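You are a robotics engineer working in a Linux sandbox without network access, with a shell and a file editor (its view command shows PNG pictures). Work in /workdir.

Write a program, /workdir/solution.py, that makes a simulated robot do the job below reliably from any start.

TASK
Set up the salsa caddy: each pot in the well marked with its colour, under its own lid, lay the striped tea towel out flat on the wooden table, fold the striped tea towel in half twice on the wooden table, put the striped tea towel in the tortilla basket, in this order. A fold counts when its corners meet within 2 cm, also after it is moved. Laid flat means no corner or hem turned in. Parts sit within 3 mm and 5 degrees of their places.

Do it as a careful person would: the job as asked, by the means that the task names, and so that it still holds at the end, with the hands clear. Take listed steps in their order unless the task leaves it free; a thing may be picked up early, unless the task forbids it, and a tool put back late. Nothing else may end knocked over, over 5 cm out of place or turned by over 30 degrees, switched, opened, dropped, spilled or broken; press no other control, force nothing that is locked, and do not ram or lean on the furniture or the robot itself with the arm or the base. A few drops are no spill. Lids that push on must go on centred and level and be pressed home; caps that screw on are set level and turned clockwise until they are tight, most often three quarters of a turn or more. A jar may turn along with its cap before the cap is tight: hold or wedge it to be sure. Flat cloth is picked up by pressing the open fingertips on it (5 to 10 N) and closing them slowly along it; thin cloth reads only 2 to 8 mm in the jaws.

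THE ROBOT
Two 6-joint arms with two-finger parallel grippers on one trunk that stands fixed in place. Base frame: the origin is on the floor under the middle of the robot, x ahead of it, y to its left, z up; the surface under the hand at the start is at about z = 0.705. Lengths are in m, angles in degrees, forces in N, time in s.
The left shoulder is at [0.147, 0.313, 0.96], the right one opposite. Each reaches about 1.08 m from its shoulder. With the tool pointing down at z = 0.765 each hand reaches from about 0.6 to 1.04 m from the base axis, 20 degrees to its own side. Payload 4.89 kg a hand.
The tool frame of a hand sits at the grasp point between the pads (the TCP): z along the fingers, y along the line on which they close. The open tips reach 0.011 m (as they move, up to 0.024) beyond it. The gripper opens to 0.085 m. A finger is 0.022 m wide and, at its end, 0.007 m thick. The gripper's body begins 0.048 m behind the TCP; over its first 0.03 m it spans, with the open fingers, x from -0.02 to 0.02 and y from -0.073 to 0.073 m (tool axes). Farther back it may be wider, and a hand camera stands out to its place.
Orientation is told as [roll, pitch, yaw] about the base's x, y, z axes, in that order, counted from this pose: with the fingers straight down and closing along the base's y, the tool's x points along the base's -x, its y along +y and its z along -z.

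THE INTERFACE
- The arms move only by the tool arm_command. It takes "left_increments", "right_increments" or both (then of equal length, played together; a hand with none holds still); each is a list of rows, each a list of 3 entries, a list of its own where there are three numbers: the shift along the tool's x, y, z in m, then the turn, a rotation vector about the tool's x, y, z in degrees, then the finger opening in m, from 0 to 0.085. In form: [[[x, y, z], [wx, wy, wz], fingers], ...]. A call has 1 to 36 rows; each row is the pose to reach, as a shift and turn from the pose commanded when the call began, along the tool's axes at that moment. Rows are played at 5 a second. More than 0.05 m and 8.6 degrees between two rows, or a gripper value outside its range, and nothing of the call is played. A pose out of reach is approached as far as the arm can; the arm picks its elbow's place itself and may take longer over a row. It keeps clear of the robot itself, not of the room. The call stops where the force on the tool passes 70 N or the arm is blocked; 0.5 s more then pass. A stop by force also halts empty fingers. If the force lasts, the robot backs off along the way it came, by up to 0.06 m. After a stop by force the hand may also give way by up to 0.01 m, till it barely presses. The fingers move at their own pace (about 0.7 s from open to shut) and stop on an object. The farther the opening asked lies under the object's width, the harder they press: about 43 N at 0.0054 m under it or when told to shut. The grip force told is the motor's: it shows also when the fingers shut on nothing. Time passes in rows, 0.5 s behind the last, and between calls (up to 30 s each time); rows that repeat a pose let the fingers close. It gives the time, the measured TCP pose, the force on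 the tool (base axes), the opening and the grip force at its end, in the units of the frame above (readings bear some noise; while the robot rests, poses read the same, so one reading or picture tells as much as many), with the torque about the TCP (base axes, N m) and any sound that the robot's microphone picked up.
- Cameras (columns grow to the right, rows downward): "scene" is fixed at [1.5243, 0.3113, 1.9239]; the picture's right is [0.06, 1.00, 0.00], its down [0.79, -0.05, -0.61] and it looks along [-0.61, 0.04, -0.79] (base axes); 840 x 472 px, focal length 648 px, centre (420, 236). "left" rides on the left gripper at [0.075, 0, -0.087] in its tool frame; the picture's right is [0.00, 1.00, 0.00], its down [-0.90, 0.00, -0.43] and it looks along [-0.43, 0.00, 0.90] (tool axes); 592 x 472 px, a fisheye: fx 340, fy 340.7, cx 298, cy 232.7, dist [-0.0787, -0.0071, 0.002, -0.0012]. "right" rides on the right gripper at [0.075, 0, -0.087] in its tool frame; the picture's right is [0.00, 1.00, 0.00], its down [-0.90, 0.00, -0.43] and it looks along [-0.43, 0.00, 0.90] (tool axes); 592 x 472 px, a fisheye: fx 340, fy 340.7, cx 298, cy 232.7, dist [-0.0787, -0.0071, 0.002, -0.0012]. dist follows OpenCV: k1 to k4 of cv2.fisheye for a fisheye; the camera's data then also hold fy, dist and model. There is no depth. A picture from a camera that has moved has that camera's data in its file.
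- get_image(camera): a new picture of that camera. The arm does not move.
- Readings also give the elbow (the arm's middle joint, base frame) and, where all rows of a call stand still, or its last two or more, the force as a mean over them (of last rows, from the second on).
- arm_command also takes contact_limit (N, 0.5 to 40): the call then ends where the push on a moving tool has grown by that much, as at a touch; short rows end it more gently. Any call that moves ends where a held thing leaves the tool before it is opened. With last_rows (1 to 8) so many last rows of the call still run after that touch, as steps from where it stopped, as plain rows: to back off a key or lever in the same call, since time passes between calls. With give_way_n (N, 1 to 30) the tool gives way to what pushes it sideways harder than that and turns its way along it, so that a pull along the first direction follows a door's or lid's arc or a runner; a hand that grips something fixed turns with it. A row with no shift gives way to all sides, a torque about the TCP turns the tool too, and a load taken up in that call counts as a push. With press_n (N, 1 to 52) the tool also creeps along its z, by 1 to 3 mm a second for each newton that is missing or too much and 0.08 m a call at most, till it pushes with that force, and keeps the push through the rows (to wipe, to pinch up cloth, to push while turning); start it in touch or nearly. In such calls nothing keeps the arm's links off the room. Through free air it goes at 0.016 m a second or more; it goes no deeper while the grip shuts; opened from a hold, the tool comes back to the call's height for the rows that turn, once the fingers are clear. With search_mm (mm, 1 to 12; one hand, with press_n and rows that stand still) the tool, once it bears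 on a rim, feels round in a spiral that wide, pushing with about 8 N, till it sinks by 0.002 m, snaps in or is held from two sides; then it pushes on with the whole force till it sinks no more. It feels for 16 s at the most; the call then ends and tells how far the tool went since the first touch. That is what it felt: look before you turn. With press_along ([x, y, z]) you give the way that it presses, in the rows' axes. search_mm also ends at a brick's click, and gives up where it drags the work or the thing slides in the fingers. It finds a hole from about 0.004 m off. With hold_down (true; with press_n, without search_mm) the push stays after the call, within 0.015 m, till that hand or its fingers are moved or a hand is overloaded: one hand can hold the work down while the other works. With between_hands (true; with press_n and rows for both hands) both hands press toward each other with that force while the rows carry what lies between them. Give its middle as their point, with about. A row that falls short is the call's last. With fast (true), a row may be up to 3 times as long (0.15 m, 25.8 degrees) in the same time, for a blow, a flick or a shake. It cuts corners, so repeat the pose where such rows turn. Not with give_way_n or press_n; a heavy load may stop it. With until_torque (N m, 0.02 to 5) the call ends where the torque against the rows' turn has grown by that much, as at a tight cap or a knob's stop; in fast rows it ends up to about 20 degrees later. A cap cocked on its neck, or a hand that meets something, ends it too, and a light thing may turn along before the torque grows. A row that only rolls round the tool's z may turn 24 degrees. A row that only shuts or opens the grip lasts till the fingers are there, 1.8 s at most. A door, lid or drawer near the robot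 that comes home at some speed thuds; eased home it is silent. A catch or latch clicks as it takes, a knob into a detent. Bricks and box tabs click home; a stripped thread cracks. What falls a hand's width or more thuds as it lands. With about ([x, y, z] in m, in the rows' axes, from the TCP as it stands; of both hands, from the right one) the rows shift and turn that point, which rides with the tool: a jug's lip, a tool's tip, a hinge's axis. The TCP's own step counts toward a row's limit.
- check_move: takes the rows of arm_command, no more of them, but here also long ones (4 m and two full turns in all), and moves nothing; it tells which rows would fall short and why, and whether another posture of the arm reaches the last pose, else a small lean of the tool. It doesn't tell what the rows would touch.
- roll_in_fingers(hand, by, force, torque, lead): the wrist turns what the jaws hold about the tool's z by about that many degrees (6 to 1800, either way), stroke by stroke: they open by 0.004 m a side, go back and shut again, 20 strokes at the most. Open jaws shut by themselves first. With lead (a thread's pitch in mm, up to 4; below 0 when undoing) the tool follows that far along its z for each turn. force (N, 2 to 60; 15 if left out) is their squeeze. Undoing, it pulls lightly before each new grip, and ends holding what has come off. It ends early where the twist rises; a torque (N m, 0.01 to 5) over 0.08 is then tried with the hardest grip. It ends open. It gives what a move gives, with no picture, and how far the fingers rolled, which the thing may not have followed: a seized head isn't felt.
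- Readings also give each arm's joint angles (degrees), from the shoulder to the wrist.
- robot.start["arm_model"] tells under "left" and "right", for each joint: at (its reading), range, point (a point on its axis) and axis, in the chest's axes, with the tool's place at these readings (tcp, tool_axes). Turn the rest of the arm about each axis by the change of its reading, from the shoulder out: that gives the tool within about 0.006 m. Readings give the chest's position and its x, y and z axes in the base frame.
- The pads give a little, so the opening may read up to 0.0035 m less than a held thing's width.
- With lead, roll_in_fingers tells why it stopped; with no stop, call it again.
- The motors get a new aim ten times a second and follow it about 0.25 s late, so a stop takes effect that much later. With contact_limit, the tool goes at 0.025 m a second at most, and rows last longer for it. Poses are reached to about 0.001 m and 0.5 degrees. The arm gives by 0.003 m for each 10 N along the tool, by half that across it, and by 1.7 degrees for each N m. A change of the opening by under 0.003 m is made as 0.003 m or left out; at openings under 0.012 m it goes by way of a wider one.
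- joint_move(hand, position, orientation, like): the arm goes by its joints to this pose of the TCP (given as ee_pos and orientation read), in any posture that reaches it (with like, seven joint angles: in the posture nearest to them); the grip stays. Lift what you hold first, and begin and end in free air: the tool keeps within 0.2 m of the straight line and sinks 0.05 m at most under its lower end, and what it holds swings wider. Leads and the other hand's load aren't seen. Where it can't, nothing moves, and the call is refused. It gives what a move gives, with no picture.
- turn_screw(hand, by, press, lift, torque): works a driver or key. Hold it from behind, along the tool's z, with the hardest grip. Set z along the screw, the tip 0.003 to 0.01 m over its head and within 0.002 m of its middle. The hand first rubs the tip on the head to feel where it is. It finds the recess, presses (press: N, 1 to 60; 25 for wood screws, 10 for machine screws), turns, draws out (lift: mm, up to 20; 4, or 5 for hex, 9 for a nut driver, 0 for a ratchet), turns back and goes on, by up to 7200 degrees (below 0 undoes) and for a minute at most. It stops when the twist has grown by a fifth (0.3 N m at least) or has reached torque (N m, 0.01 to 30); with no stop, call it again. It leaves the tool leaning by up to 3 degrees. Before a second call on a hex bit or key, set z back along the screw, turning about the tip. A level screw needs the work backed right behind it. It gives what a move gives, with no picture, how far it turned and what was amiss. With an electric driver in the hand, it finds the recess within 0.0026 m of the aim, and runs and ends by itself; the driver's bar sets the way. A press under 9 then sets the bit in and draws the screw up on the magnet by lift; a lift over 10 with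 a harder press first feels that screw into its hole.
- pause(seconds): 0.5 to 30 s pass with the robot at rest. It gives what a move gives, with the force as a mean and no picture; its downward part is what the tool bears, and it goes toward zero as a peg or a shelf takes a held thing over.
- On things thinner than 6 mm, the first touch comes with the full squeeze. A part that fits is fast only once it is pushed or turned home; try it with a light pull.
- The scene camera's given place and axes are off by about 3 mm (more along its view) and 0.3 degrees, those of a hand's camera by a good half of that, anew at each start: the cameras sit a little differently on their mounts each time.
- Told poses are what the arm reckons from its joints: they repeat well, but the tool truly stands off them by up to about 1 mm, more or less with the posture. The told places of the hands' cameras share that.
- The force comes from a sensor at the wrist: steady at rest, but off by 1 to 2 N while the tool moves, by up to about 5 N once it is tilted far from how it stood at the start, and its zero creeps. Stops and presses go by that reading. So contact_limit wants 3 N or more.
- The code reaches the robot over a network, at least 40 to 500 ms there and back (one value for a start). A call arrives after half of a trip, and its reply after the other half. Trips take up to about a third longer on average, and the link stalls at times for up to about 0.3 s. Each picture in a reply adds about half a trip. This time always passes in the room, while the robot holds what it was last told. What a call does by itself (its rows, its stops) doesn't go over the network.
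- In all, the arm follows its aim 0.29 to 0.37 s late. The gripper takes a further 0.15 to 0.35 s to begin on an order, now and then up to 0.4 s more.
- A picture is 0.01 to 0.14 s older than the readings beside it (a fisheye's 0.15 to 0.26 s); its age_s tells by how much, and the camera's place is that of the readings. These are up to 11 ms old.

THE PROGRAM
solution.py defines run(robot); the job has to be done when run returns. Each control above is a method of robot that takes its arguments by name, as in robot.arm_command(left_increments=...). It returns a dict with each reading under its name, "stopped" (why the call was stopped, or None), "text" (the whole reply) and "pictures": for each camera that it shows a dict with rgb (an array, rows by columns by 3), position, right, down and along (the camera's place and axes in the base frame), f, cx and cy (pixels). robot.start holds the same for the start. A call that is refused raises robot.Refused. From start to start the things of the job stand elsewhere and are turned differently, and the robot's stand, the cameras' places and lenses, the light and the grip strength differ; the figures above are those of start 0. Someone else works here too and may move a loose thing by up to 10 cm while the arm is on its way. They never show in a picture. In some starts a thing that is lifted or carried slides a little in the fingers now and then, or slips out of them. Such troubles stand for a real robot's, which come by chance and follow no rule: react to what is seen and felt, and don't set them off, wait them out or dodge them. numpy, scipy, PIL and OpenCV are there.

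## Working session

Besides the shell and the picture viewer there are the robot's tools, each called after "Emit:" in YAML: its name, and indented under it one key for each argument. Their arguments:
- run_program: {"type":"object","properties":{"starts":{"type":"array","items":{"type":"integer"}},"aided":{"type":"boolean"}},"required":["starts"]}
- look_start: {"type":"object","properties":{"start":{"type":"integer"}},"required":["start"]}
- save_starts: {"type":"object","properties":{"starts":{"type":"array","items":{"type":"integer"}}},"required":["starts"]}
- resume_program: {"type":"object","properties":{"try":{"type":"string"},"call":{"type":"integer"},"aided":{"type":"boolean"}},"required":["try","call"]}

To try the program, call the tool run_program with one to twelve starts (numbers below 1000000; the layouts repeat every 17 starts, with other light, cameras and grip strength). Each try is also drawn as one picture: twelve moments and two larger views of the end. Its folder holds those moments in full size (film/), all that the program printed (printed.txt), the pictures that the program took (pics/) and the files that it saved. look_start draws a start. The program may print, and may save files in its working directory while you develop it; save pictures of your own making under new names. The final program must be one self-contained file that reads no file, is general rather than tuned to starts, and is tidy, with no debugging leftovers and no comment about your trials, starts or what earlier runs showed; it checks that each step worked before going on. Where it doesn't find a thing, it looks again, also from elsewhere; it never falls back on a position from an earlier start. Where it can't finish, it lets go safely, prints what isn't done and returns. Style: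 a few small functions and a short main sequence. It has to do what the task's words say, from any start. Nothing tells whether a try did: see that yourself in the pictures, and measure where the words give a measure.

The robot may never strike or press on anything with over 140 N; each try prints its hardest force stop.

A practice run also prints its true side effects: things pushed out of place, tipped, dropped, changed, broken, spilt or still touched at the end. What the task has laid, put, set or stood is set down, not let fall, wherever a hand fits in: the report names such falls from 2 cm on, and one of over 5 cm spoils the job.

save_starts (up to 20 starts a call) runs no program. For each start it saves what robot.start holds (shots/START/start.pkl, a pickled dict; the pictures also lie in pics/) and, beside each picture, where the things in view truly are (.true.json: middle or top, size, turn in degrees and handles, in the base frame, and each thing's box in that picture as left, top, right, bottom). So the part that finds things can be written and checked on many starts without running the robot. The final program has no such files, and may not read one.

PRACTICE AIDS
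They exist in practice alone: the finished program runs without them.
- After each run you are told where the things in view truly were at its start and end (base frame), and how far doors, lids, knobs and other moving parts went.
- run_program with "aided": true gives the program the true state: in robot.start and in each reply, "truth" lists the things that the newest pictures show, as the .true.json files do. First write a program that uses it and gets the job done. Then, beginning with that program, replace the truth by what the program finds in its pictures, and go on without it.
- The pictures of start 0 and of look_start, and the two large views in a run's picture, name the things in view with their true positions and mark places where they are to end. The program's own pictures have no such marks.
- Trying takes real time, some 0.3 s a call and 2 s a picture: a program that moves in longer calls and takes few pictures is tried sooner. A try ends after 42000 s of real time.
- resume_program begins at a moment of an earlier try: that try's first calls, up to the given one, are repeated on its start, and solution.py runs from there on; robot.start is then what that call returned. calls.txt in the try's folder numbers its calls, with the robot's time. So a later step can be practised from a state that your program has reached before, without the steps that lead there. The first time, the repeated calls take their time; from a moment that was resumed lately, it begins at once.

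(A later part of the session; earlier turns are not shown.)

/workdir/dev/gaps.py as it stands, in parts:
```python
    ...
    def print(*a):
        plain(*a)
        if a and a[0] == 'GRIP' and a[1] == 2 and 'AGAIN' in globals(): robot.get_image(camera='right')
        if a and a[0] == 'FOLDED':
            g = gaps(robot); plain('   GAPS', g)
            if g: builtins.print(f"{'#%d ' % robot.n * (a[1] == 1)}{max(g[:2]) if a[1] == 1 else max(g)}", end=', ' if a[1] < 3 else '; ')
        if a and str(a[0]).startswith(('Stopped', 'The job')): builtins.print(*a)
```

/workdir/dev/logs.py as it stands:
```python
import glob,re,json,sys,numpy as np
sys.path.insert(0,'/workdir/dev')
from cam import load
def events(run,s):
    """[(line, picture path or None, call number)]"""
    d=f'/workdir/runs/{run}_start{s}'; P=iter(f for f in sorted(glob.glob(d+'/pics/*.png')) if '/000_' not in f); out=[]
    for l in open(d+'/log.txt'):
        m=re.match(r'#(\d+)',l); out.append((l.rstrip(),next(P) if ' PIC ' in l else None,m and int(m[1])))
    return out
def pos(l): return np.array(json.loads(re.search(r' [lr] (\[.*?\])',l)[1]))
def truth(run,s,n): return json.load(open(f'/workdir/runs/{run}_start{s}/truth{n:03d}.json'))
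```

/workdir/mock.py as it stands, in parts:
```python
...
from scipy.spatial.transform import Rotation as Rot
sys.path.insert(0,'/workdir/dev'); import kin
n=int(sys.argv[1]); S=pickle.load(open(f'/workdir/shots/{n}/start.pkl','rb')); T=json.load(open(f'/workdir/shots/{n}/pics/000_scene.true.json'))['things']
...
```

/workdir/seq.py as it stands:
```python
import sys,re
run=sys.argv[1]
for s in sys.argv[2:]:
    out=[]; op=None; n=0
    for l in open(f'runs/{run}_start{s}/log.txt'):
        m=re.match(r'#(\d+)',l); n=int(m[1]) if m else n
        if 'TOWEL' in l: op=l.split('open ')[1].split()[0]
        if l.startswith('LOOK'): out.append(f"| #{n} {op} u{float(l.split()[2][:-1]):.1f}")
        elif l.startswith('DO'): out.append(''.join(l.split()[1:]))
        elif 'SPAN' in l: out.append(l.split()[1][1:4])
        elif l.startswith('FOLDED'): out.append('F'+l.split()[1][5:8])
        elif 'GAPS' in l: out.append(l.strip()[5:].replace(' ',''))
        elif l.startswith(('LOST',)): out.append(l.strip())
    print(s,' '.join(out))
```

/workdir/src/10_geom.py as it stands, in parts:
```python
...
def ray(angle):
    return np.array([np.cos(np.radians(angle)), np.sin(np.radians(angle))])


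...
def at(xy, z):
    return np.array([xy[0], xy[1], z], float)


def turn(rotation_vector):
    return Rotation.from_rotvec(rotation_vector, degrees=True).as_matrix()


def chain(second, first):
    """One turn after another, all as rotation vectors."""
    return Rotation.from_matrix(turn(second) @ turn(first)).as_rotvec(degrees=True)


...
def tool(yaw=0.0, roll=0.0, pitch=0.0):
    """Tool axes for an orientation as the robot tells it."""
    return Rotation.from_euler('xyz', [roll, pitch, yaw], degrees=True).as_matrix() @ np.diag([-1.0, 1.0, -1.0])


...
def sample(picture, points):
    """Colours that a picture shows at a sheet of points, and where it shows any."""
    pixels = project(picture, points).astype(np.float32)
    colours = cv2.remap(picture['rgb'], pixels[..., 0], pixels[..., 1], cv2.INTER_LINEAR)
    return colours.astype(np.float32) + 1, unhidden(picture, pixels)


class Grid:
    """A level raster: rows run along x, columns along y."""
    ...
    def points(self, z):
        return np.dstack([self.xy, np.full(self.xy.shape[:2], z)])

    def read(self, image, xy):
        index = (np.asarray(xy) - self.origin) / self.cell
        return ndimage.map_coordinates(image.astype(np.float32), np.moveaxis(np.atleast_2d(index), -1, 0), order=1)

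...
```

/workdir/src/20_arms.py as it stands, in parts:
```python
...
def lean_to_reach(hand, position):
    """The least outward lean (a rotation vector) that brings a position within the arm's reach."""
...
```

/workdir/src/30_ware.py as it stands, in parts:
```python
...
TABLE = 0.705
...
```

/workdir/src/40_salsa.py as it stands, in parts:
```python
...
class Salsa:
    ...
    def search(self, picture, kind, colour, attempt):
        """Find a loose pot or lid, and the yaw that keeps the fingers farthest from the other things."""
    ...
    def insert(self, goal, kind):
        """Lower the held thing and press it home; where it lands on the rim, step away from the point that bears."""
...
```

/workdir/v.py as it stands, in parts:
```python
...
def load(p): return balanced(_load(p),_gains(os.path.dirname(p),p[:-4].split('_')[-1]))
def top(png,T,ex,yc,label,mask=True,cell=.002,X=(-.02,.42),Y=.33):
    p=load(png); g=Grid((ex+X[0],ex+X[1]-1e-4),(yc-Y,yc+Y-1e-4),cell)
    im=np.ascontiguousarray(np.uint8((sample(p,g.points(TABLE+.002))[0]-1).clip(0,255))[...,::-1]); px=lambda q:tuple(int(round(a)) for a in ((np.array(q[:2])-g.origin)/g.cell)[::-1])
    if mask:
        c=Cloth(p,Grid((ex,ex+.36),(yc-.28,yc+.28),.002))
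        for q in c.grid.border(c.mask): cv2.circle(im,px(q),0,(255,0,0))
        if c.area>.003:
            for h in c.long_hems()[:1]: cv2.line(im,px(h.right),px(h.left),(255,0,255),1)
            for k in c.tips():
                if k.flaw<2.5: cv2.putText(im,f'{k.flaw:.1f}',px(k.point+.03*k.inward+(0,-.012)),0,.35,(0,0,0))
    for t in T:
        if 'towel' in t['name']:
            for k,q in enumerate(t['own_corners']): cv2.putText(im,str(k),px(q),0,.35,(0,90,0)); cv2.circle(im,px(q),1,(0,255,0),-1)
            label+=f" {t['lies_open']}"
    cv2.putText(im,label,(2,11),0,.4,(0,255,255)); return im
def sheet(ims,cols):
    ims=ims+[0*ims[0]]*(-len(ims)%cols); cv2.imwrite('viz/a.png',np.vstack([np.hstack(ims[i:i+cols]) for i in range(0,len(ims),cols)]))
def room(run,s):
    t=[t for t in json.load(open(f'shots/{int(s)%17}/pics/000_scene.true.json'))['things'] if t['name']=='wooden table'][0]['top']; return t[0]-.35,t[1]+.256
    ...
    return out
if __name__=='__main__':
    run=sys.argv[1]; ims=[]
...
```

```bash
cd /workdir; python3 seq.py 075 74 75 76 77 78 79 80 81 82 83 84 85 | sed 's/\[[0-9,]*\]//g; s/hem1.0/hF/g; s/hem-1.0/hN/g'
```

```text
74 | #19 0.2 u22.6 open LOST | #42 0.23 u22.9 open .43 | #67 0.59 u17.4 hF .28 | #81 0.94 u3.2 hF .33 | #95 0.97 u1.0 F  F  LOST FOLD | #178 0.18 u23.3 open .27 .44 | #221 0.56 u12.9 hF .32 | #235 0.9 u3.0 hN .31 | #249 0.91 u5.1 hF .34 | #263 0.92 u2.5 hF .34 | #277 0.93 u2.8 hF .34 | #291 0.93 u2.6 hN .31 | #305 0.91 u5.2 hF .34 | #319 0.93 u3.0 hF .34 | #333 0.92 u2.8 open .42 | #358 0.44 u15.7 open .44 | #383 0.57 u23.1 hF .33 | #397 0.97 u0.8 F  LOST FOLD | #416 0.52 u13.4 open
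75 | #27 0.21 u22.4 open .44 | #52 0.55 u12.8 hF .34 | #66 1.0 u0.6 F  F  F  | #137 0.24 u21.8 open .44 | #162 0.56 u12.5 hF .29 | #176 0.78 u9.0 hN .34 | #190 0.98 u0.7 F  F  F  | #261 0.23 u21.7 open .32 .33 | #304 0.62 u10.4 hF .34 | #318 0.98 u1.6 hN .34 | #332 0.9 u6.3 hF .31 | #346 0.97 u1.8 hF .33 | #360 0.94 u3.8 hN .34 | #374 0.92 u3.0 hN .31 | #388 0.9 u3.6 stroke2 | #396 0.9 u3.0 hN .31 | #410 0.85 u6.1 open .39 | #435 0.64 u11.9 hF .21 | #449 0.77 u9.7 hN
76 | #17 0.2 u31.7 open .36 .44 | #60 0.57 u24.9 hF .34 | #74 0.98 u0.8 F  LOST IN FOLD F  F  LOST FOLD | #139 0.31 u19.4 open .35 .44 | #177 0.54 u13.2 hF .33 | #191 0.98 u0.8 F  F  F  | #262 0.3 u19.6 open .26 .34 | #305 0.43 u18.5 open .44 | #330 0.49 u14.6 hF .28 | #344 0.87 u4.5 hN .34 | #358 0.96 u0.8 F  F  F  | #427 0.22 u21.9 open .44 | #452 0.42 u28.2 hF
77 | #19 0.24 u20.9 open .29 .38 | #62 0.51 u14.1 hF .35 | #76 0.77 u9.6 hF .29 | #90 0.91 u2.5 hN .31 | #104 0.88 u5.0 hF .31 | #118 0.9 u5.3 hN .31 | #132 0.9 u2.6 hN .31 | #146 0.9 u4.1 hF .31 | #160 0.9 u4.9 hN LOST | #172 0.38 u17.4 hF .29 | #186 0.44 u15.8 open .43 | #211 0.57 u12.4 open .38 .35 | #249 0.47 u15.4 hF .35 | #263 0.92 u2.6 hF .34 | #277 0.99 u0.6 F  LOST IN FOLD F  LOST FOLD | #326 0.17 u23.5 open LOST | #349 0.16 u23.9 open .20 .44
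78 | #19 0.21 u22.6 open .35 .44 | #62 0.57 u72.1 hF .31 | #76 0.8 u10.1 hN .34 | #90 0.97 u1.4 hF .34 | #104 0.98 u1.0 hF .34 | #118 1.0 u0.7 F  F  F  | #187 0.21 u22.5 open .31 .40 | #230 0.55 u13.0 hF .33 | #244 0.93 u1.6 hF .33 | #258 0.98 u0.8 F  F  F  | #327 0.22 u22.0 open .36 .44 | #370 0.56 u12.6 hF .33 | #384 0.92 u3.9 hN .34 | #398 0.97 u1.1 hF .34 | #412 0.99 u0.9 F 
79 | #11 0.22 u22.2 open .36 .44 | #49 0.59 u13.9 hF .34 | #63 0.96 u1.5 hF .33 | #77 0.99 u0.7 F  LOST IN FOLD F  LOST FOLD | #125 0.15 u24.5 open .23 .42 | #168 0.37 u19.8 open .41 | #193 0.59 u11.7 hF .34 | #207 0.94 u2.6 hF .33 | #221 0.95 u1.8 hF .33 | #235 0.98 u2.0 stroke1 | #240 0.98 u2.1 hN .34 | #254 0.98 u2.0 hN .34 | #268 0.98 u1.9 stroke1 | #273 0.98 u2.0 hN .32 | #287 0.96 u2.0 open .44 | #312 0.57 u12.4 hF .28 | #326 0.86 u3.9 hN .29 | #340 0.84 u5.1 hN .29 | #354 0.82 u4.8 hN .29 | #368 0.83 u4.7 hN .31 | #382 0.92 u2.0 hN .32 | #396 0.96 u2.2 stroke1 | #401 0.96 u2.3 hN .34 | #415 0.98 u1.9 open
80 | #19 0.19 u23.1 open .36 .44 | #57 0.58 u12.3 hF .32 | #71 0.93 u2.1 hF .34 | #85 0.92 u2.9 hF .34 | #99 0.93 u2.9 stroke1 | #104 0.91 u3.5 hN .31 | #118 0.93 u2.5 hN .33 | #132 0.92 u3.8 hF .34 | #146 0.93 u2.2 hF .34 | #160 0.97 u0.8 F  F  F  | #231 0.27 u20.4 open .36 .40 | #269 0.47 u17.9 hF .35 | #283 0.9 u3.2 hF .33 | #297 0.93 u2.6 hN .34 | #311 0.97 u1.6 hF .33 | #325 0.97 u1.1 hN .34 | #339 1.0 u0.8 F  LOST IN FOLD F  LOST FOLD | #388 0.13 u24.9 open .33 .42 | #431 0.45 u19.6 hF .33 | #445 0.91 u3.4 hN .33 | #459 0.92 u2.2 hF .30
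81 | #19 0.21 u22.7 open .36 .42 | #57 0.38 u59.4 hF .21 | #71 0.63 u10.1 hF .25 | #85 0.74 u7.3 hF .36 | #99 0.78 u8.2 hN .34 | #113 0.97 u0.9 F  F  F  | #184 0.26 u20.7 open .42 | #209 0.43 u16.3 hF .26 | #223 0.67 u9.0 hF .28 | #237 0.66 u10.4 hF .28 | #251 0.68 u9.6 hF .28 | #265 0.82 u4.8 hF .3 | #279 0.86 u5.0 hF LOST | #291 0.3 u19.9 open .38 .44 | #329 0.54 u13.0 hF .34 | #343 0.96 u0.8 F  F  F  | #422 0.26 u21.2 open .19
82 | #19 0.22 u22.0 open .40 | #44 0.66 u9.8 hF .34 | #58 0.99 u0.8 F  F  F  | #129 0.19 u22.8 open .25 .44 | #172 0.52 u17.0 hF .25 | #186 0.81 u6.6 hN .25 | #200 0.74 u6.9 hF .25 | #214 0.8 u6.7 hN .25 | #228 0.71 u7.9 hN .25 | #242 0.74 u8.7 hF .23 | #256 0.74 u8.3 hN .25 | #270 0.69 u9.9 hF .20 | #284 0.71 u11.2 open .34 .41 | #322 0.51 u13.6 hF .28 | #336 0.8 u7.8 hF .30 | #350 0.87 u3.1 hN .31 | #364 0.87 u3.5 hF .31 | #378 0.93 u2.5 hF .31 | #392 0.88 u5.3 hF .26 | #406 0.87 u4.8 hN .34 | #420 0.95 u2.2 hF .33 | #434 0.97 u1.6 open .43
83 | #19 0.21 u21.5 open .42 | #44 0.46 u15.7 hF .33 | #58 0.98 u1.1 hN .34 | #72 1.0 u0.7 F  F  F  | #143 0.23 u21.9 open .44 | #168 0.49 u47.0 hF .36 | #182 0.96 u3.0 hF LOST | #189 0.96 u3.1 hN .33 | #203 0.97 u0.9 F  F  F  | #274 0.26 u21.1 open .34 .44 | #312 0.54 u12.9 open .40 | #337 0.52 u13.7 hF .32 | #351 0.94 u3.3 hN .34 | #365 0.96 u2.4 hN .32 | #379 0.97 u2.5 stroke1 | #384 0.97 u2.5 hF .33 | #398 0.95 u1.8 hN .34 | #412 0.99 u0.8 F  F  F  | #481 0.24 u21.1 open .31
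84 | #11 0.21 u22.9 open .28 .44 | #54 0.58 u12.1 hF .34 | #68 0.97 u1.3 hF .34 | #82 1.0 u1.1 hF .34 | #96 0.99 u1.3 stroke1 | #101 0.99 u1.2 hF .34 | #115 0.99 u1.6 hN .34 | #129 0.98 u1.1 stroke1 | #134 0.98 u0.7 F  F  F  | #213 0.27 u21.3 open .30 .44 | #256 0.46 u15.4 hF .23 | #270 0.75 u10.4 hN .26 | #284 0.77 u7.2 hN .26 | #298 0.79 u7.1 hN LOST | #310 0.33 u18.5 open .34 .37 | #353 0.62 u11.2 hF .31 | #367 0.92 u5.4 hN .34 | #381 0.97 u3.3 hN .34 | #395 0.97 u1.8 stroke1 | #400 0.97 u1.2 hF .32 | #414 0.97 u0.9 F  LOST FOLD | #433 0.52 u13.5 open
85 | #19 0.23 u44.8 open .36 .39 | #57 0.65 u13.5 hF .33 | #71 0.98 u1.9 hN .34 | #85 0.98 u1.2 hF .33 | #99 0.98 u1.3 stroke1 | #104 0.99 u2.0 hF .31 | #118 0.95 u2.6 hF .31 | #132 0.97 u3.3 stroke1 | #137 0.97 u2.3 hN .34 | #151 0.99 u2.1 open .44 | #176 0.55 u75.8 hF .33 | #190 0.99 u1.0 hF .34 | #204 0.99 u0.6 F  F  F  | #275 0.18 u23.5 open LOST | #289 0.2 u22.5 open .26 .20 | #337 0.61 u11.1 hF .31 | #351 0.96 u1.3 hF .34 | #365 0.96 u2.7 hF .33 | #379 0.98 u1.2 hF .34 | #393 0.97 u0.8 F  F  F 
```

```bash
cd /workdir; cat > t37.py <<'E'
import sys,glob,re,json,numpy as np
run=sys.argv[1]
def vec(c,order): return ' '.join(str(np.round(1000*(c[k]-c[order[0]])[:2]).astype(int).tolist()).replace(' ','') for k in order[1:])
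for d in sorted(glob.glob(f'runs/{run}_start*')):
    last=None; n=0; out=''; order=None; L=open(d+'/log.txt').read().split('\n')
    for i,l in enumerate(L):
        if 'TOWEL' in l: last=np.array(json.loads(re.search(r'(\[\[.*\]\])',l)[1])); top=l.split()[-1]
        if l.startswith('#'): n=int(re.match(r'#(\d+)',l)[1])
        if l.startswith('FOLDED 1'):
            c=last; pairs=[]
            for a,b in ((0,1),(2,3)):
                t,b=(a,b) if c[a,2]>c[b,2] else (b,a); pairs.append((c[b,1],t,b))
            pairs.sort(); (_,tr,br),(_,tl,bl)=pairs
            print(out); out=f"{d[-2:]}#{n} F1 {vec(c,[br,tr])}{vec(c,[bl,tl])}"
        if l.startswith('TOP'): out+=' top'+l.split()[1][3:]
        if l.startswith('GRIP 2'): out+=' g'+','.join(w[3:] for w in l.split()[2:])
        if l.startswith('FOLDED 2') or l.startswith('FOLDED 3'):
            order=[tr,br,bl,tl] if last[tr,2]<last[tl,2] else [tl,bl,br,tr]
            out+=f" F{l[7]}#{n} {vec(last,order)} h{top[3:]} "+l[9:].replace(' ','').replace('0.','.')
        if "'contact_limit': 6" in l and ' l ' in l:
            w=[re.search(r'w=(\S+)',x)[1] for x in L[i+1:i+6] if x.startswith('#') and 'w=' in x][:2]; out+=' stow'+','.join(x[3:] for x in w)
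    print(out,end='')
E
python3 t37.py 075 | grep .
```

```text
74#110 F1 [0,3][1,1] top028 g025,019 F2#140 [2,-27] [0,-23] [-2,1] h36 [.162,.224].96 stow009,009
74#412 F1 [-20,13][0,-17]
75#81 F1 [-6,1][-4,0] top028 g028,048 F2#111 [-6,2] [-5,-1] [-9,6] h28 [.164,.224].97 stow028,028 F3#122 [-8,2] [-9,0] [-7,4] h3 [.163,.221].97[.002,-.001]
75#205 F1 [1,-3][-2,-7] top028 g028,037 F2#235 [-4,-5] [-3,-11] [-6,3] h29 [.166,.224].96 stow032,021 F3#246 [-8,-5] [-8,-10] [-2,1] h36 [.164,.221].96[.008,-.003]
76#89 F1 [-1,1][1,2] top049 F2#105 [1,-1] [-4,279] [-3,281] h34 [.223,.318].92 top049 g016,041 F2#135 [-60,129] [-55,147] [52,-27] h32 [.226,.245].78
76#206 F1 [1,6][-2,8] top027 g027,041 F2#236 [-12,-1] [-13,-2] [-10,-3] h37 [.164,.226].96 stow032,019 F3#247 [-14,-1] [-15,-2] [-7,-7] h31 [.167,.222].97[.009,.006]
76#373 F1 [1,3][-2,4] top027 g027,041 F2#403 [0,-7] [1,-8] [-6,-2] h34 [.166,.22].97 stow008,008 F3#414 [-8,-7] [1,-6] [38,-20] h45 [.174,.234].77[-.023,-.009]
77#292 F1 [-24,-19][0,-6] top028 g016,044 F2#322 [-7,44] [-13,17] [-10,7] h63 [.156,.202].76
78#133 F1 [-2,3][0,4] top029 g029,049 F2#163 [-1,-7] [-1,-7] [4,-5] h3 [.16,.22].97 stow02,02 F3#174 [-2,-5] [-3,-4] [33,-9] h4 [.103,.222].87[.02,.006]
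78#273 F1 [-2,9][3,6] top029 g023,032 F2#303 [-2,-8] [-2,-10] [5,-11] h33 [.161,.222].96 stow02,02 F3#314 [-3,-8] [-4,-7] [35,-12] h31 [.106,.227].83[.02,.003]
78#427 F1 [-2,3][3,2] top029
79#92 F1 [0,-1][1,-1] top029 g024,04 F2#121 [-7,-15] [-22,-21] [-14,-24] h72 [.155,.161].78
80#175 F1 [0,-4][1,-1] top029 g029,023 F2#205 [2,-7] [-1,-10] [4,-8] h35 [.158,.22].95 stow035,032 F3#216 [-1,-5] [13,-5] [27,-12] h4 [.154,.222].92[.013,.001]
80#354 F1 [-1,7][9,-10] top023 g02,041 F2#384 [69,-50] [44,-75] [71,-64] h82 [.155,.158].73
81#128 F1 [-2,-3][1,-2] top028 g025,053 F2#158 [-2,-4] [0,-7] [-6,11] h3 [.165,.226].95 stow039,039 F3#169 [-3,-1] [-2,-4] [14,9] h31 [.15,.22].96[.007,-.002]
81#358 F1 [6,9][-4,3] top028 g025,056 F2#388 [-1,-7] [-1,-7] [6,-7] h34 [.163,.222].97 stow003,851 stow003,851 stow003,851 F3#420 [-1,-7] [-2,-7] [10,-9] h33 [.0,.0]nan[-.976,-.231]
82#73 F1 [-1,1][-1,4] top028 g028,04 F2#103 [2,-2] [-4,-21] [-6,-19] h26 [.168,.24].93 stow04,04 F3#114 [-3,1] [-3,-16] [0,-18] h27 [.164,.236].95[-.004,.006]
83#87 F1 [-1,-4][-3,-4] top028 g028,037 F2#117 [-1,-2] [-1,-6] [-5,4] h22 [.163,.223].98 stow028,025 F3#128 [-2,-2] [-3,-5] [-2,5] h26 [.163,.221].98[.001,-.002]
83#218 F1 [-1,8][-1,4] top028 g028,04 F2#248 [2,-6] [-1,-7] [-3,-5] h35 [.161,.221].95 stow043,037 F3#259 [-4,-4] [-3,-7] [14,-23] h4 [.161,.227].93[-.004,-.001]
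83#427 F1 [2,-5][-1,-7] top028 g028,047 F2#457 [8,-13] [9,-16] [21,-10] h31 [.163,.222].97 stow012,009 F3#468 [-6,-7] [-12,-7] [39,6] h51 [.183,.219].8[-.029,-.011]
84#149 F1 [-1,4][1,5] top024 g029,043 F2#179 [-1,-4] [2,-3] [-2,0] h22 [.161,.224].98 stow,852 stow,852 stow,852 F3#211 [-1,-4] [8,-1] [5,1] h2 [.048,.026].89[-.17,.185]
84#429 F1 [1,23][-24,-24]
85#219 F1 [-2,4][0,4] top029 g019,051 F2#249 [0,-3] [-3,-4] [-4,-1] h23 [.159,.223].98 stow032,032 F3#260 [-1,-2] [-4,-4] [7,-1] h33 [.161,.22].97[.002,.001]
85#408 F1 [-1,6][0,6] top029 g019,038 F2#438 [1,-5] [-3,-3] [-5,-1] h24 [.16,.224].97 stow032,032 F3#449 [-2,-5] [-2,-4] [15,-8] h32 [.161,.22].97[.002,.002]
```

```bash
cd /workdir; cat > t38.py <<'E'
import sys,glob,re,json,numpy as np
run=sys.argv[1]
for d in sorted(glob.glob(f'runs/{run}_start*')):
    L=open(d+'/log.txt').read().split('\n'); last=None
    for i,l in enumerate(L):
        if 'TOWEL' in l: last=np.array(json.loads(re.search(r'(\[\[.*\]\])',l)[1]))
        if "'contact_limit': 6" in l and ' l ' in l:
            o=np.argsort(last[:,2]); c0=last; p=json.loads(re.search(r' l (\[.*?\])',l)[1]); out=f"{d[-2:]}{l.split()[0]} spine-corner {1000*(p[0]-np.sort(last[:,0])[1:3].mean()):.0f}"
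            rel=lambda c:np.round(1000*(c[o[3]]-c[o[0]])[:2]).astype(int).tolist(); out+=f' {rel(last)}'; k=0
            for x in L[i+1:i+14]:
                if 'PIC' in x: break
                if x.startswith('#') and k==0: out+=' F'+re.search(r'F=(\S+)',x)[1]+' '+re.search(r'w=\S+ g=\S+',x)[0]; k=1
                if 'TOWEL' in x: c=np.array(json.loads(re.search(r'(\[\[.*\]\])',x)[1])); out+=f' {rel(c)}'.replace(', ',',')
            print(out)
E
python3 t38.py 075; cat > t39.py <<'E'
import sys; sys.argv=['v']
src=open('v.py').read(); exec(src[:src.index("if __name__")])
ims=[]
for s in range(74,86):
    E=events('075',s); ex,yc=room('075',s)
    for i,(l,p,n) in enumerate(E):
        k=[e[0] for e in E[i+1:i+3] if e[0].startswith(('FOLDED 2','FOLDED 3'))]
        if p and k:
            T=truth('075',s,n); t=[t for t in T if 'towel' in t['name']]
            if not t: continue
            c=np.array(t[0]['own_corners']); m=np.array(t[0]['middle'][:2]); gap=max(np.linalg.norm(a-b) for a in c for b in c)
            if gap>.06: continue
            pic=load(p); g=Grid((m[0]-.11,m[0]+.11-1e-4),(m[1]-.14,m[1]+.14-1e-4),.001)
            im=np.ascontiguousarray(np.uint8((sample(pic,g.points(TABLE+.008))[0]-1).clip(0,255))[...,::-1])
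            for q in c: cv2.circle(im,tuple(int(round(a)) for a in ((q[:2]-g.origin)/g.cell)[::-1]),1,(0,160,0),-1)
            cv2.putText(im,f'{s}#{n} F{k[0][7]} {1000*gap:.0f}',(2,11),0,.4,(255,0,0)); ims.append(im)
sheet(ims,7); print_(len(ims))
E
python3 t39.py
```

```text
74#144 spine-corner 156 [-4, 28] F[0.8,-0.4,0.6] w=0.0009 g=19.8 [3,25] [46,2] [49,1] [49,1]
75#115 spine-corner 156 [-9, 6] [-9,6] F[1.4,0.4,3.3] w=0.0028 g=28.8 [-7,6] [-7,4] [-7,4] [-7,4] [-7,4]
75#239 spine-corner 156 [-6, 3] F[1.5,0.6,4.2] w=0.0032 g=28.6 [-3,3] [-2,1] [-2,1] [-3,1] [-2,1]
76#240 spine-corner 159 [-10, -3] [-10,-3] F[1.0,-0.4,5.0] w=0.0032 g=28.5 [-1,-7] [3,-4] [-11,-6] [-11,-6] [-7,-7]
76#407 spine-corner 157 [1, -8] F[0.8,-0.2,-0.3] w=0.0008 g=28.9 [6,-6] [-18,-9] [0,-5] [1,-6]
78#167 spine-corner 148 [4, -5] F[1.3,0.8,1.7] w=0.002 g=44.7 [17,-8] [17,-11] [34,-9] [33,-9]
78#307 spine-corner 154 [5, -11] F[0.9,-0.2,1.3] w=0.002 g=44.5 [16,-10] [15,-9] [35,-11] [35,-12]
80#209 spine-corner 142 [2, -1] [2,-1] F[1.3,-0.9,7.8] w=0.0035 g=24.0 [10,2] [26,-4] [26,-6] [26,-6] [28,-7]
81#162 spine-corner 149 [0, -7] [0,-7] F[0.5,-0.2,0.3] w=0.0039 g=38.1 [0,-7] [-3,-4] [-3,-4] [-2,-4]
81#392 spine-corner 158 [6, -7] F[0.6,-0.7,0.1] w=0.0003 g=38.3 [10,-7] [10,-7]
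81#402 spine-corner 157 [10, -7] F[-0.1,-0.7,0.0] w=0.0003 g=38.7
81#412 spine-corner 157 [10, -7] F[0.8,-0.4,-0.2] w=0.0003 g=37.8 [11,-7] [10,-9]
82#107 spine-corner 152 [-6, -19] F[0.4,0.2,0.3] w=0.004 g=22.5 [-6,-19] [-1,-17] [-2,-18] [0,-18]
83#121 spine-corner 156 [-5, 4] F[1.8,-0.6,7.4] w=0.0028 g=27.9 [-4,5] [-3,5] [-2,5] [-2,5]
83#252 spine-corner 153 [-5, 1] F[0.9,0.1,1.6] w=0.0043 g=5.8 [4,-3] [5,-19] [17,-19] [18,-19] [18,-19]
83#461 spine-corner 157 [9, -16] [9,-16] F[0.7,-0.1,0.7] w=0.0012 g=27.6 [9,-16] [-6,-14] [-12,-7] [-12,-7] [-12,-7]
84#183 spine-corner 151 [2, -3] F[0.9,-0.2,-0.1] w=0.0 g=24.1 [8,-1] [8,-1]
84#193 spine-corner 149 [8, -1] F[1.0,0.0,-0.1] w=0.0 g=24.3 [8,-1] [8,-1]
84#203 spine-corner 150 [8, -1] F[0.4,-0.3,0.1] w=0.0 g=21.8 [8,-1]
85#253 spine-corner 151 [-4, -1] F[-0.1,1.7,3.8] w=0.0032 g=25.7 [7,-1] [7,-4] [8,-2] [7,-1]
85#442 spine-corner 152 [-5, -1] [-5,-1] F[0.8,1.9,4.3] w=0.0032 g=25.8 [7,-3] [10,-8] [16,-8] [15,-8] [15,-8]Traceback (most recent call last):
  File "/workdir/t39.py", line 11, in <module>
    c=np.array(t[0]['own_corners']); m=np.array(t[0]['middle'][:2]); gap=max(np.linalg.norm(a-b) for a in c for b in c)
                                                ~~~~^^^^^^^^^^
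KeyError: 'middle'
```

View /workdir/viz/a.png

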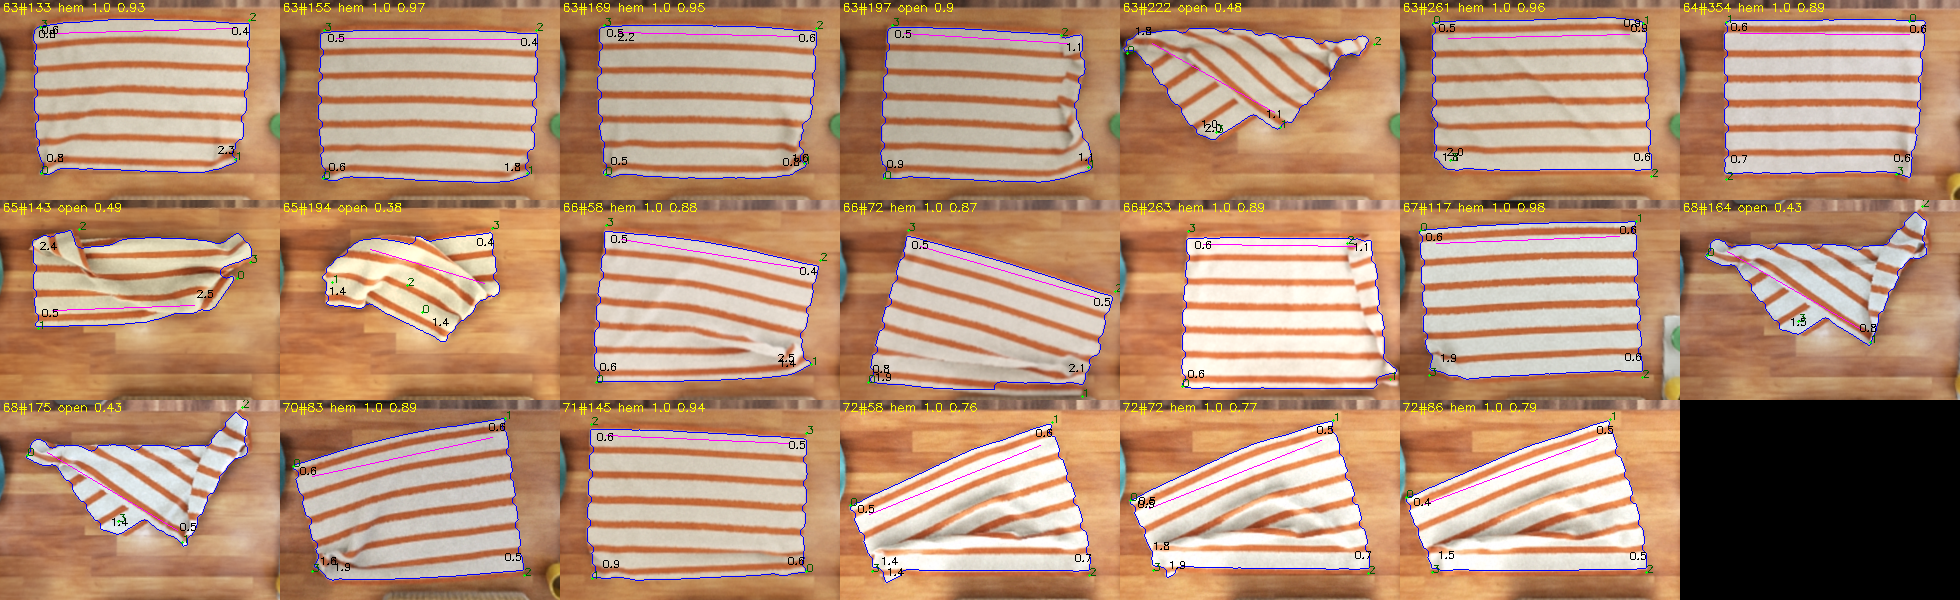

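```bash
cd /workdir; sed -i "s/m=np.array(t\[0\]\['middle'\]\[:2\])/m=c[:,:2].mean(0)+(.078,.105)/" t39.py; python3 t39.py
```

```text
35
```

View /workdir/viz/a.png

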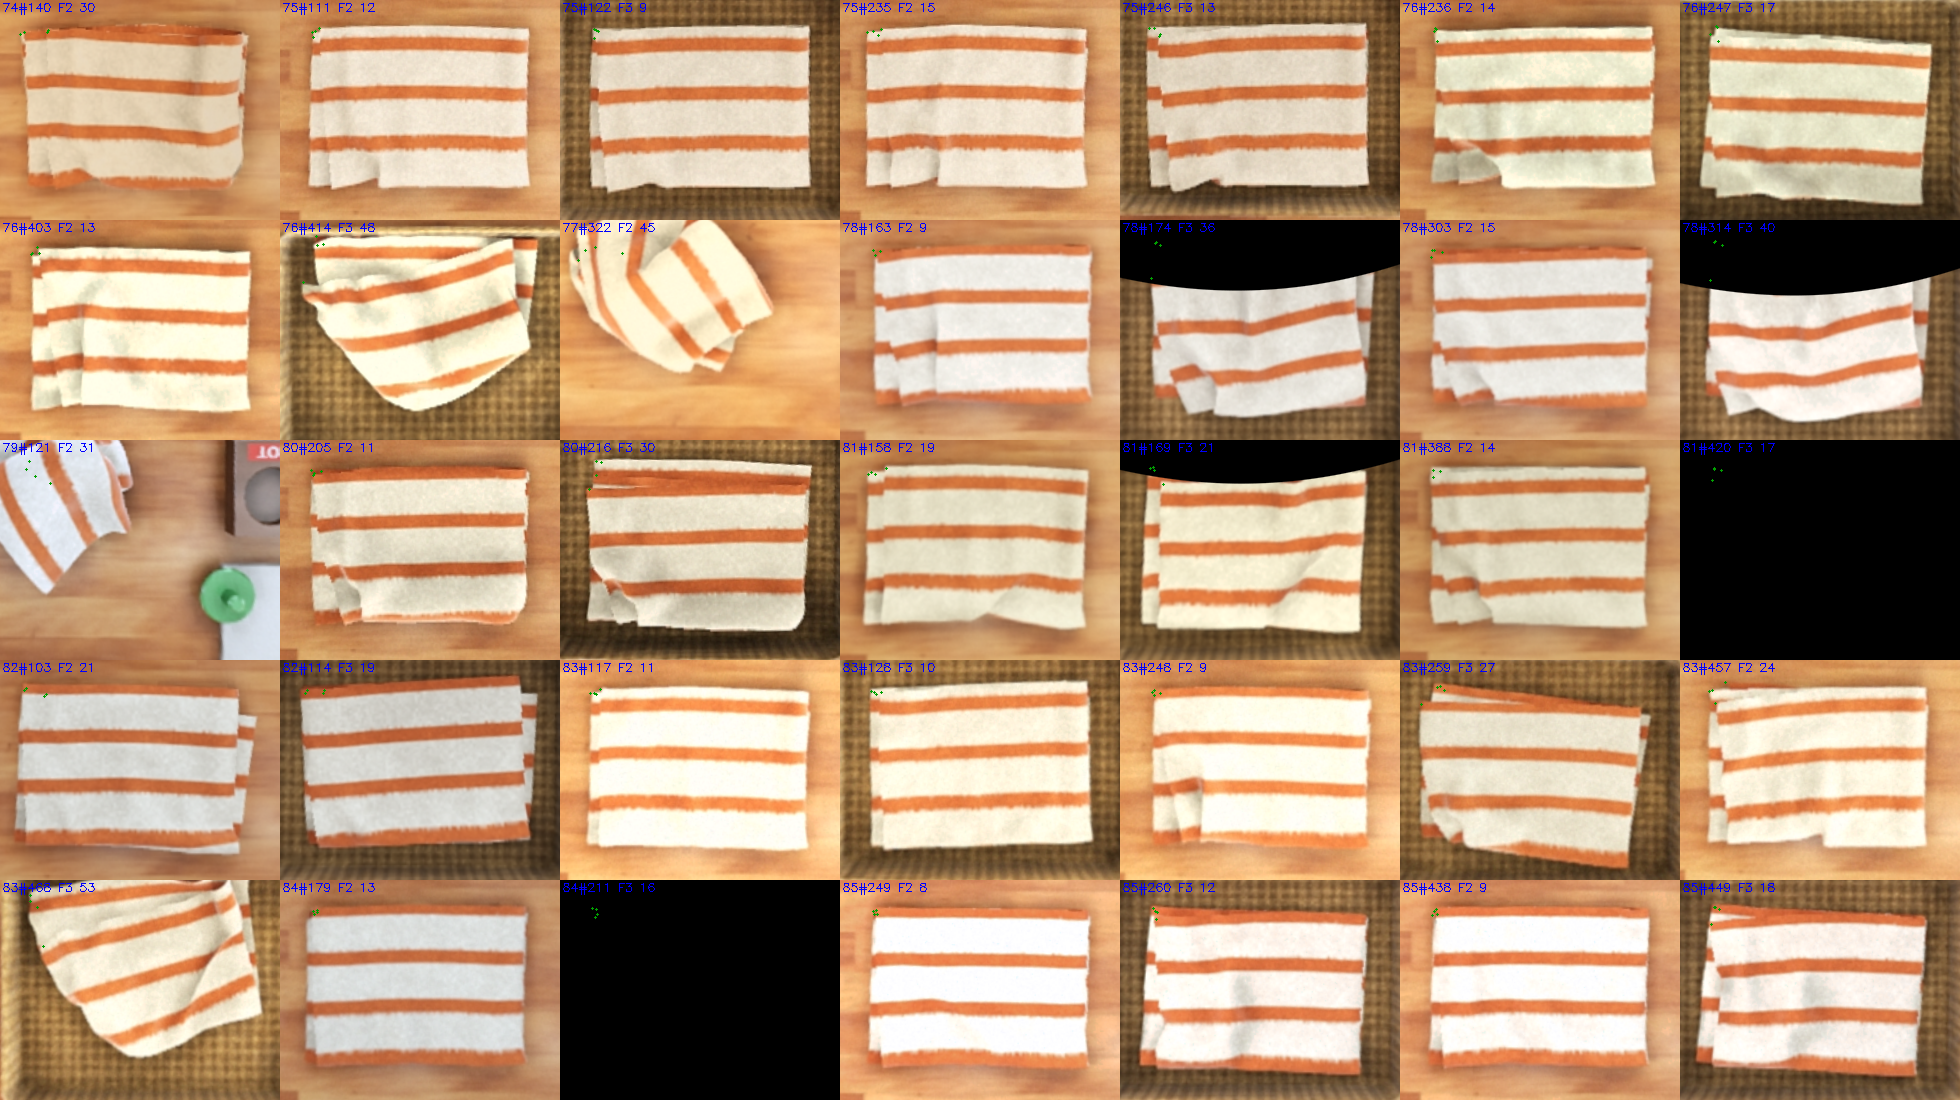

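```bash
cd /workdir; sed -n '/^GRIP 2/,/^#27/p' runs/074_start39/log.txt | cut -c1-150; sed -n '95,102p' runs/074_start39/calls.txt | cut -c1-100; cat dev/kin.py | head -40; python3 - <<'E'
import json
for s in range(17):
    T={t['name']:t for t in json.load(open(f'/workdir/shots/{s}/pics/000_scene.true.json'))['things'] if 'top' in t}
    t=T['wooden table']['top']; b=T['tortilla basket']; print(s,round(t[0]-.35,3),round(t[1]+.256,3),b['top'][:2],round(b['top'][0]-t[0]+.35,3),b['yaw']+90,b.get('size'))
E
```

```text
GRIP 2 0.0029 0.0035
#22 t=190/249 l [0.2997,0.2251,0.8001] o=[0.3,12.0,90.0] F=[0.7,-0.1,0.1] w=0.0035 g=33.4  
#22 t=190/249 r [0.2993,0.0158,0.8002] o=[0.1,0.0,89.7] F=[0.6,0.0,-0.2] w=0.0029 g=4.4  
   TOWEL [[0.297,0.023,0.633],[0.304,0.028,0.635],[0.294,0.027,0.636],[0.296,0.022,0.634]] open 0.07 top 0.793
#23 t=194/291 l [0.5507,0.2894,0.7383] o=[12.3,11.8,92.2] F=[-0.3,0.8,0.7] w=0.0035 g=33.8  
#23 t=194/291 r [0.5498,0.0807,0.7381] o=[12.0,0.1,89.9] F=[0.0,-0.1,0.4] w=0.0029 g=4.3  
   TOWEL [[0.405,0.089,0.708],[0.404,0.092,0.706],[0.399,0.09,0.713],[0.404,0.085,0.709]] open 0.25 top 0.737
#24 t=196/307 l [0.5497,0.2888,0.7383] o=[12.3,11.8,92.2] F=[0.3,0.0,-0.3] w=0.0195 g=0.0  
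#24 t=196/307 r [0.5496,0.0806,0.738] o=[12.0,0.1,89.9] F=[0.3,-0.2,0.3] w=0.0195 g=0.0  
   TOWEL [[0.405,0.089,0.708],[0.404,0.092,0.706],[0.4,0.09,0.713],[0.404,0.085,0.709]] open 0.26 top 0.726
#25 t=197/317 l [0.5576,0.2898,0.7785] o=[12.2,11.8,92.2] F=[0.3,0.0,-0.4] w=0.0195 g=0.0  
#25 t=197/317 r [0.5573,0.0803,0.7785] o=[12.0,0.1,89.8] F=[0.3,0.3,-0.6] w=0.0195 g=0.0  
   TOWEL [[0.405,0.089,0.708],[0.404,0.092,0.706],[0.401,0.089,0.713],[0.404,0.085,0.709]] open 0.27 top 0.725
#26 t=199/320 l [0.5578,0.2889,0.8685] o=[12.2,11.8,92.2] F=[-0.2,0.1,0.2] w=0.0195 g=0.1  
#26 t=199/320 r [0.557,0.0806,0.8688] o=[11.9,0.1,89.9] F=[0.0,-0.7,-0.6] w=0.0195 g=0.1  
#27 t=202/327 l [0.5157,0.1199,1.1586] o=[0.2,0.1,-0.1] F=[0.1,0.4,-0.1] w=0.0851 g=0.1  
95 184.0 s arm_command
96 190.5 s arm_command
97 194.5 s arm_command
98 195.9 s arm_command
99 197.4 s arm_command
100 198.8 s arm_command
101 202.0 s arm_command
102 202.2 s get_image
import numpy as np, pickle
from scipy.spatial.transform import Rotation as Rot
from scipy.optimize import least_squares
DOWN = np.diag([-1.0, 1.0, -1.0])
def ori(roll=0, pitch=0, yaw=0):
    return Rot.from_euler('xyz', [roll, pitch, yaw], degrees=True).as_matrix() @ DOWN
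S = pickle.load(open('/workdir/shots/0/start.pkl', 'rb'))
M = S['arm_model']; CH = np.array(S['chest position'])
IDX = [0, 1, 3, 4, 5, 6]
def fk(h, q):
    m = M[h]; R = np.eye(3); t = np.zeros(3); pts = []
    for i, a in zip(IDX, q):
        p = np.array(m['point'][i]); ax = np.array(m['axis'][i])
        pts.append(R @ p + t + CH)
        r = Rot.from_rotvec(ax * np.radians(a - m['at'][i])).as_matrix()
        t = t + R @ (p - r @ p); R = R @ r
    return R @ np.array(m['tcp']) + t + CH, R @ np.array(m['tool_axes']).T, np.array(pts)
def ik(h, p, R, q0=None):
    m = M[h]; q0 = np.array([m['at'][i] for i in IDX]) if q0 is None else q0
    lo = np.array([m['range'][i][0] for i in IDX]); hi = np.array([m['range'][i][1] for i in IDX])
    def f(q):
        a, A, _ = fk(h, q)
        return np.r_[a - p, .3 * Rot.from_matrix(A.T @ R).as_rotvec()]
    r = least_squares(f, np.clip(q0, lo + .01, hi - .01), bounds=(lo, hi))
    return r.x, np.linalg.norm(r.fun)
if __name__ == '__main__':
    np.set_printoptions(precision=3, suppress=True)
    print(fk('right', [37.4, 59.7, 61.2, 120.9, 89.7, 37.3]))
    for h, p, o in [('right', [.567, .221, 1.132], (0, 0, 0)), ('right', [.55, .1, 1.25], (45, 0, 0)), ('right', [.55, .1, 1.25], (0, 0, 0)),('right', [.55, .1, 1.25], (60, 0, 0)),
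                    ('left', [.55, .3, 1.25], (0, 0, 0)), ('left', [.96, .19, .74], (0, 0, 0)), ('left', [.96, .19, .74], (0, -20, 0)), ('left', [.25, .4, .8], (0, 0, 0)),('left', [.3, .35, 1.0], (0, 0, 0)), ('right', [.25, -.05, .8], (0, 0, 0)), ('left', [.467, .45, .76], (0, 0, 0))]:
        q, e = ik(h, np.array(p), ori(*o)); print(h, p, o, q, round(e, 4))
0 0.386 0.27 [0.87, 0.339] 0.484 -9.0 [0.278, 0.214]
1 0.486 0.12 [0.961, 0.187] 0.475 -6.0 [0.278, 0.214]
2 0.386 0.22 [0.828, 0.291] 0.442 5.0 [0.278, 0.214]
3 0.486 0.169 [0.944, 0.252] 0.458 10.0 [0.278, 0.214]
4 0.436 0.169 [0.892, 0.253] 0.456 -9.0 [0.278, 0.214]
5 0.336 0.12 [0.79, 0.19] 0.454 3.0 [0.278, 0.214]
6 0.386 0.22 [0.842, 0.288] 0.456 12.0 [0.278, 0.214]
7 0.386 0.22 [0.828, 0.291] 0.442 8.0 [0.278, 0.214]
8 0.336 0.169 [0.802, 0.242] 0.466 9.0 [0.278, 0.214]
9 0.436 0.12 [0.886, 0.213] 0.45 3.0 [0.278, 0.214]
10 0.486 0.12 [0.941, 0.186] 0.455 -4.0 [0.278, 0.214]
11 0.386 0.169 [0.876, 0.24] 0.49 0.0 [0.278, 0.214]
12 0.436 0.169 [0.889, 0.25] 0.453 6.0 [0.278, 0.214]
13 0.486 0.169 [0.938, 0.233] 0.452 -8.0 [0.278, 0.214]
14 0.436 0.22 [0.924, 0.313] 0.488 -12.0 [0.278, 0.214]
15 0.436 0.22 [0.89, 0.309] 0.454 12.0 [0.278, 0.214]
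16 0.386 0.12 [0.872, 0.19] 0.486 0.0 [0.278, 0.214]
```

```bash
cd /workdir; cat > t40.py <<'E'
import sys; sys.path.insert(0,'dev'); import kin,numpy as np
exec(open('src/10_geom.py').read()+open('src/20_arms.py').read())
for by in (.187,.252,.31):
  for x in (.84,.88,.92,.96,1.0):
    row=[]
    for z in (.75,.81):
      for hand,side,lean in (('right',-1,0),('left',1,12)):
        p=np.array([x,by+side*.105,z]); q=None; ok=None
        for tilt in range(0,70,5):
            R=turn(chain([0,-tilt,0],lean*at(ray(180),0)))@tool(90)
            q,e=kin.ik(hand,p,R,q)
            if e<.002: ok=tilt; break
        row.append(ok)
    print(by,x,row,np.linalg.norm(lean_to_reach('right',np.array([x,by-.105,.78]))).round())
print(turn([0,12,0])@tool(90)[:,2])
E
python3 t40.py
```

```text
0.187 0.84 [0, 0, 5, 0] 5.0
0.187 0.88 [10, 0, 15, 0] 14.0
0.187 0.92 [25, 0, 25, 0] 24.0
0.187 0.96 [40, 0, 35, 0] 36.0
0.187 1.0 [None, 5, None, 5] 60.0
0.252 0.84 [15, 0, 15, 0] 14.0
0.252 0.88 [25, 0, 25, 0] 24.0
0.252 0.92 [40, 0, 40, 0] 36.0
0.252 0.96 [None, 0, None, 0] 60.0
0.252 1.0 [None, 5, None, 5] 60.0
0.31 0.84 [30, 0, 30, 0] 25.0
0.31 0.88 [50, 0, 45, 0] 37.0
0.31 0.92 [None, 0, None, 0] 60.0
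0.31 0.96 [None, 0, None, 0] 60.0
0.31 1.0 [None, 5, None, 5] 60.0
[-0.20791169  0.         -0.9781476 ]
```

```bash
cd /workdir; for s in 76 77 79 80; do echo "== $s"; grep -B14 -m1 "LOST IN FOLD" runs/075_start$s/log.txt | grep -v PIC | cut -c1-230 | sed 's/o=\[[^]]*\]//' | tail -$((s==76?14:7)); done; python3 - <<'E'
import glob,cv2,numpy as np,sys
sys.path.insert(0,'/workdir/dev'); from logs import *
ims=[]
for s in range(74,86):
    E=events('075',s)
    for i,(l,p,n) in enumerate(E):
        if l.startswith('GRIP 2'):
            p=[e[1] for e in E[i:i+3] if e[1]][0]
            im=np.ascontiguousarray(cv2.resize(cv2.imread(p)[205:335,226:366],None,fx=1.6,fy=1.6,interpolation=cv2.INTER_CUBIC)[::-1,::-1]); cv2.putText(im,f'{s} {l[7:]}',(2,200),0,.45,(255,0,0)); ims.append(im)
n=8; ims+=[0*ims[0]]*(-len(ims)%n)
cv2.imwrite('/workdir/viz/b.png',np.vstack([np.hstack(ims[i:i+n]) for i in range(0,len(ims),n)]))
E
```

```text
== 76
   STEP 0.001 0.87
   STEP 0.001 0.73
#93 t=213/1336 r [0.4013,0.1703,0.7704]  F=[0.3,-0.1,0.3] w=0.0324 g=0.0  
#94 t=216/1344 r [0.4013,0.1704,0.7317]  F=[0.3,-0.4,2.0] w=0.0324 g=0.4 {'contact_limit': 4} stopped in row 10 (right hand): the force on the tool changed by as much as was asked; the commanded pose now lies on th
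#95 t=217/1350 r [0.4013,0.1705,0.7314]  F=[0.4,-0.6,4.8] w=0.0324 g=0.7 {'press_n': 5} 
#96 t=219/1365 r [0.4014,0.1706,0.7327]  F=[1.8,0.0,5.0] w=0.0108 g=0.8 {'press_n': 5} 
   TOWEL [[0.378,0.025,0.706],[0.377,0.025,0.707],[0.375,0.318,0.709],[0.375,0.317,0.706]] open 0.49 top 0.722
#97 t=221/1379 r [0.4017,0.1707,0.7336]  F=[0.8,0.3,0.5] w=0.0049 g=29.3  
   TOWEL [[0.376,0.028,0.706],[0.375,0.029,0.707],[0.373,0.312,0.709],[0.372,0.312,0.706]] open 0.49 top 0.724
TOP 0.0049 [0.3816, 0.1709] [0.5845, 0.1725]
#98 t=224/1397 r [0.4277,0.1707,0.7424]  F=[0.2,0.0,0.6] w=0.0049 g=28.9  
   TOWEL [[0.383,0.036,0.706],[0.382,0.037,0.707],[0.379,0.305,0.709],[0.379,0.303,0.706]] open 0.47 top 0.733
   STEP 0.013 0.05
LOST IN FOLD
== 77
#312 t=733/4649 r [0.4778,0.1167,0.7605]  F=[-0.5,-1.1,-0.2] w=0.0016 g=31.0  
   TOWEL [[0.483,-0.019,0.712],[0.507,0.002,0.708],[0.473,0.237,0.708],[0.48,0.256,0.706]] open 0.44 top 0.756
GRIP 2 0.0016 0.0044
#314 t=738/4681 l [0.4346,0.2159,0.9214]  F=[-0.7,-0.4,-1.0] w=0.0044 g=7.8  stopped in row 20 (right hand): the held thing left the tool; the commanded pose is now the measured one
#314 t=738/4681 r [0.3916,0.022,0.9203]  F=[-0.1,-0.9,-0.2] w=0.0 g=25.3  stopped in row 20 (right hand): the held thing left the tool; the commanded pose is now the measured one
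   TOWEL [[0.454,0.148,0.706],[0.478,0.146,0.71],[0.406,0.154,0.683],[0.448,0.144,0.706]] open 0.11 top 0.912
LOST IN FOLD
== 79
   TOWEL [[0.427,0.039,0.71],[0.425,0.054,0.707],[0.425,0.295,0.706],[0.43,0.311,0.706]] open 0.44 top 0.76
GRIP 2 0.0024 0.004
   TOWEL [[0.427,0.039,0.71],[0.425,0.054,0.707],[0.425,0.294,0.706],[0.43,0.311,0.706]] open 0.44 top 0.76
#114 t=252/1629 l [0.5886,0.1997,0.92]  F=[0.4,-0.5,-1.1] w=0.004 g=13.6  stopped in row 10 (right hand): the held thing left the tool; the commanded pose is now the measured one
#114 t=252/1629 r [0.3952,0.1449,0.9201]  F=[0.0,0.2,0.2] w=0.0008 g=0.0  stopped in row 10 (right hand): the held thing left the tool; the commanded pose is now the measured one
   TOWEL [[0.544,0.175,0.706],[0.547,0.174,0.714],[0.586,0.198,0.706],[0.576,0.195,0.706]] open 0.1 top 0.912
LOST IN FOLD
== 80
#374 t=800/4706 r [0.4764,0.1717,0.7604]  F=[-0.6,0.7,-1.2] w=0.002 g=7.6  
   TOWEL [[0.481,0.307,0.712],[0.484,0.273,0.726],[0.474,0.046,0.707],[0.479,0.037,0.706]] open 0.44 top 0.763
GRIP 2 0.002 0.0041
#376 t=805/4740 l [0.4007,0.27,0.9214]  F=[0.1,-0.2,0.3] w=0.0035 g=23.5  stopped in row 22 (right hand): the held thing left the tool; the commanded pose is now the measured one
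#376 t=805/4740 r [0.3864,0.0697,0.9211]  F=[-0.3,0.8,-0.3] w=0.0 g=0.1  stopped in row 22 (right hand): the held thing left the tool; the commanded pose is now the measured one
   TOWEL [[0.36,0.176,0.68],[0.328,0.175,0.703],[0.369,0.165,0.692],[0.381,0.176,0.682]] open 0.1 top 0.912
LOST IN FOLD
```

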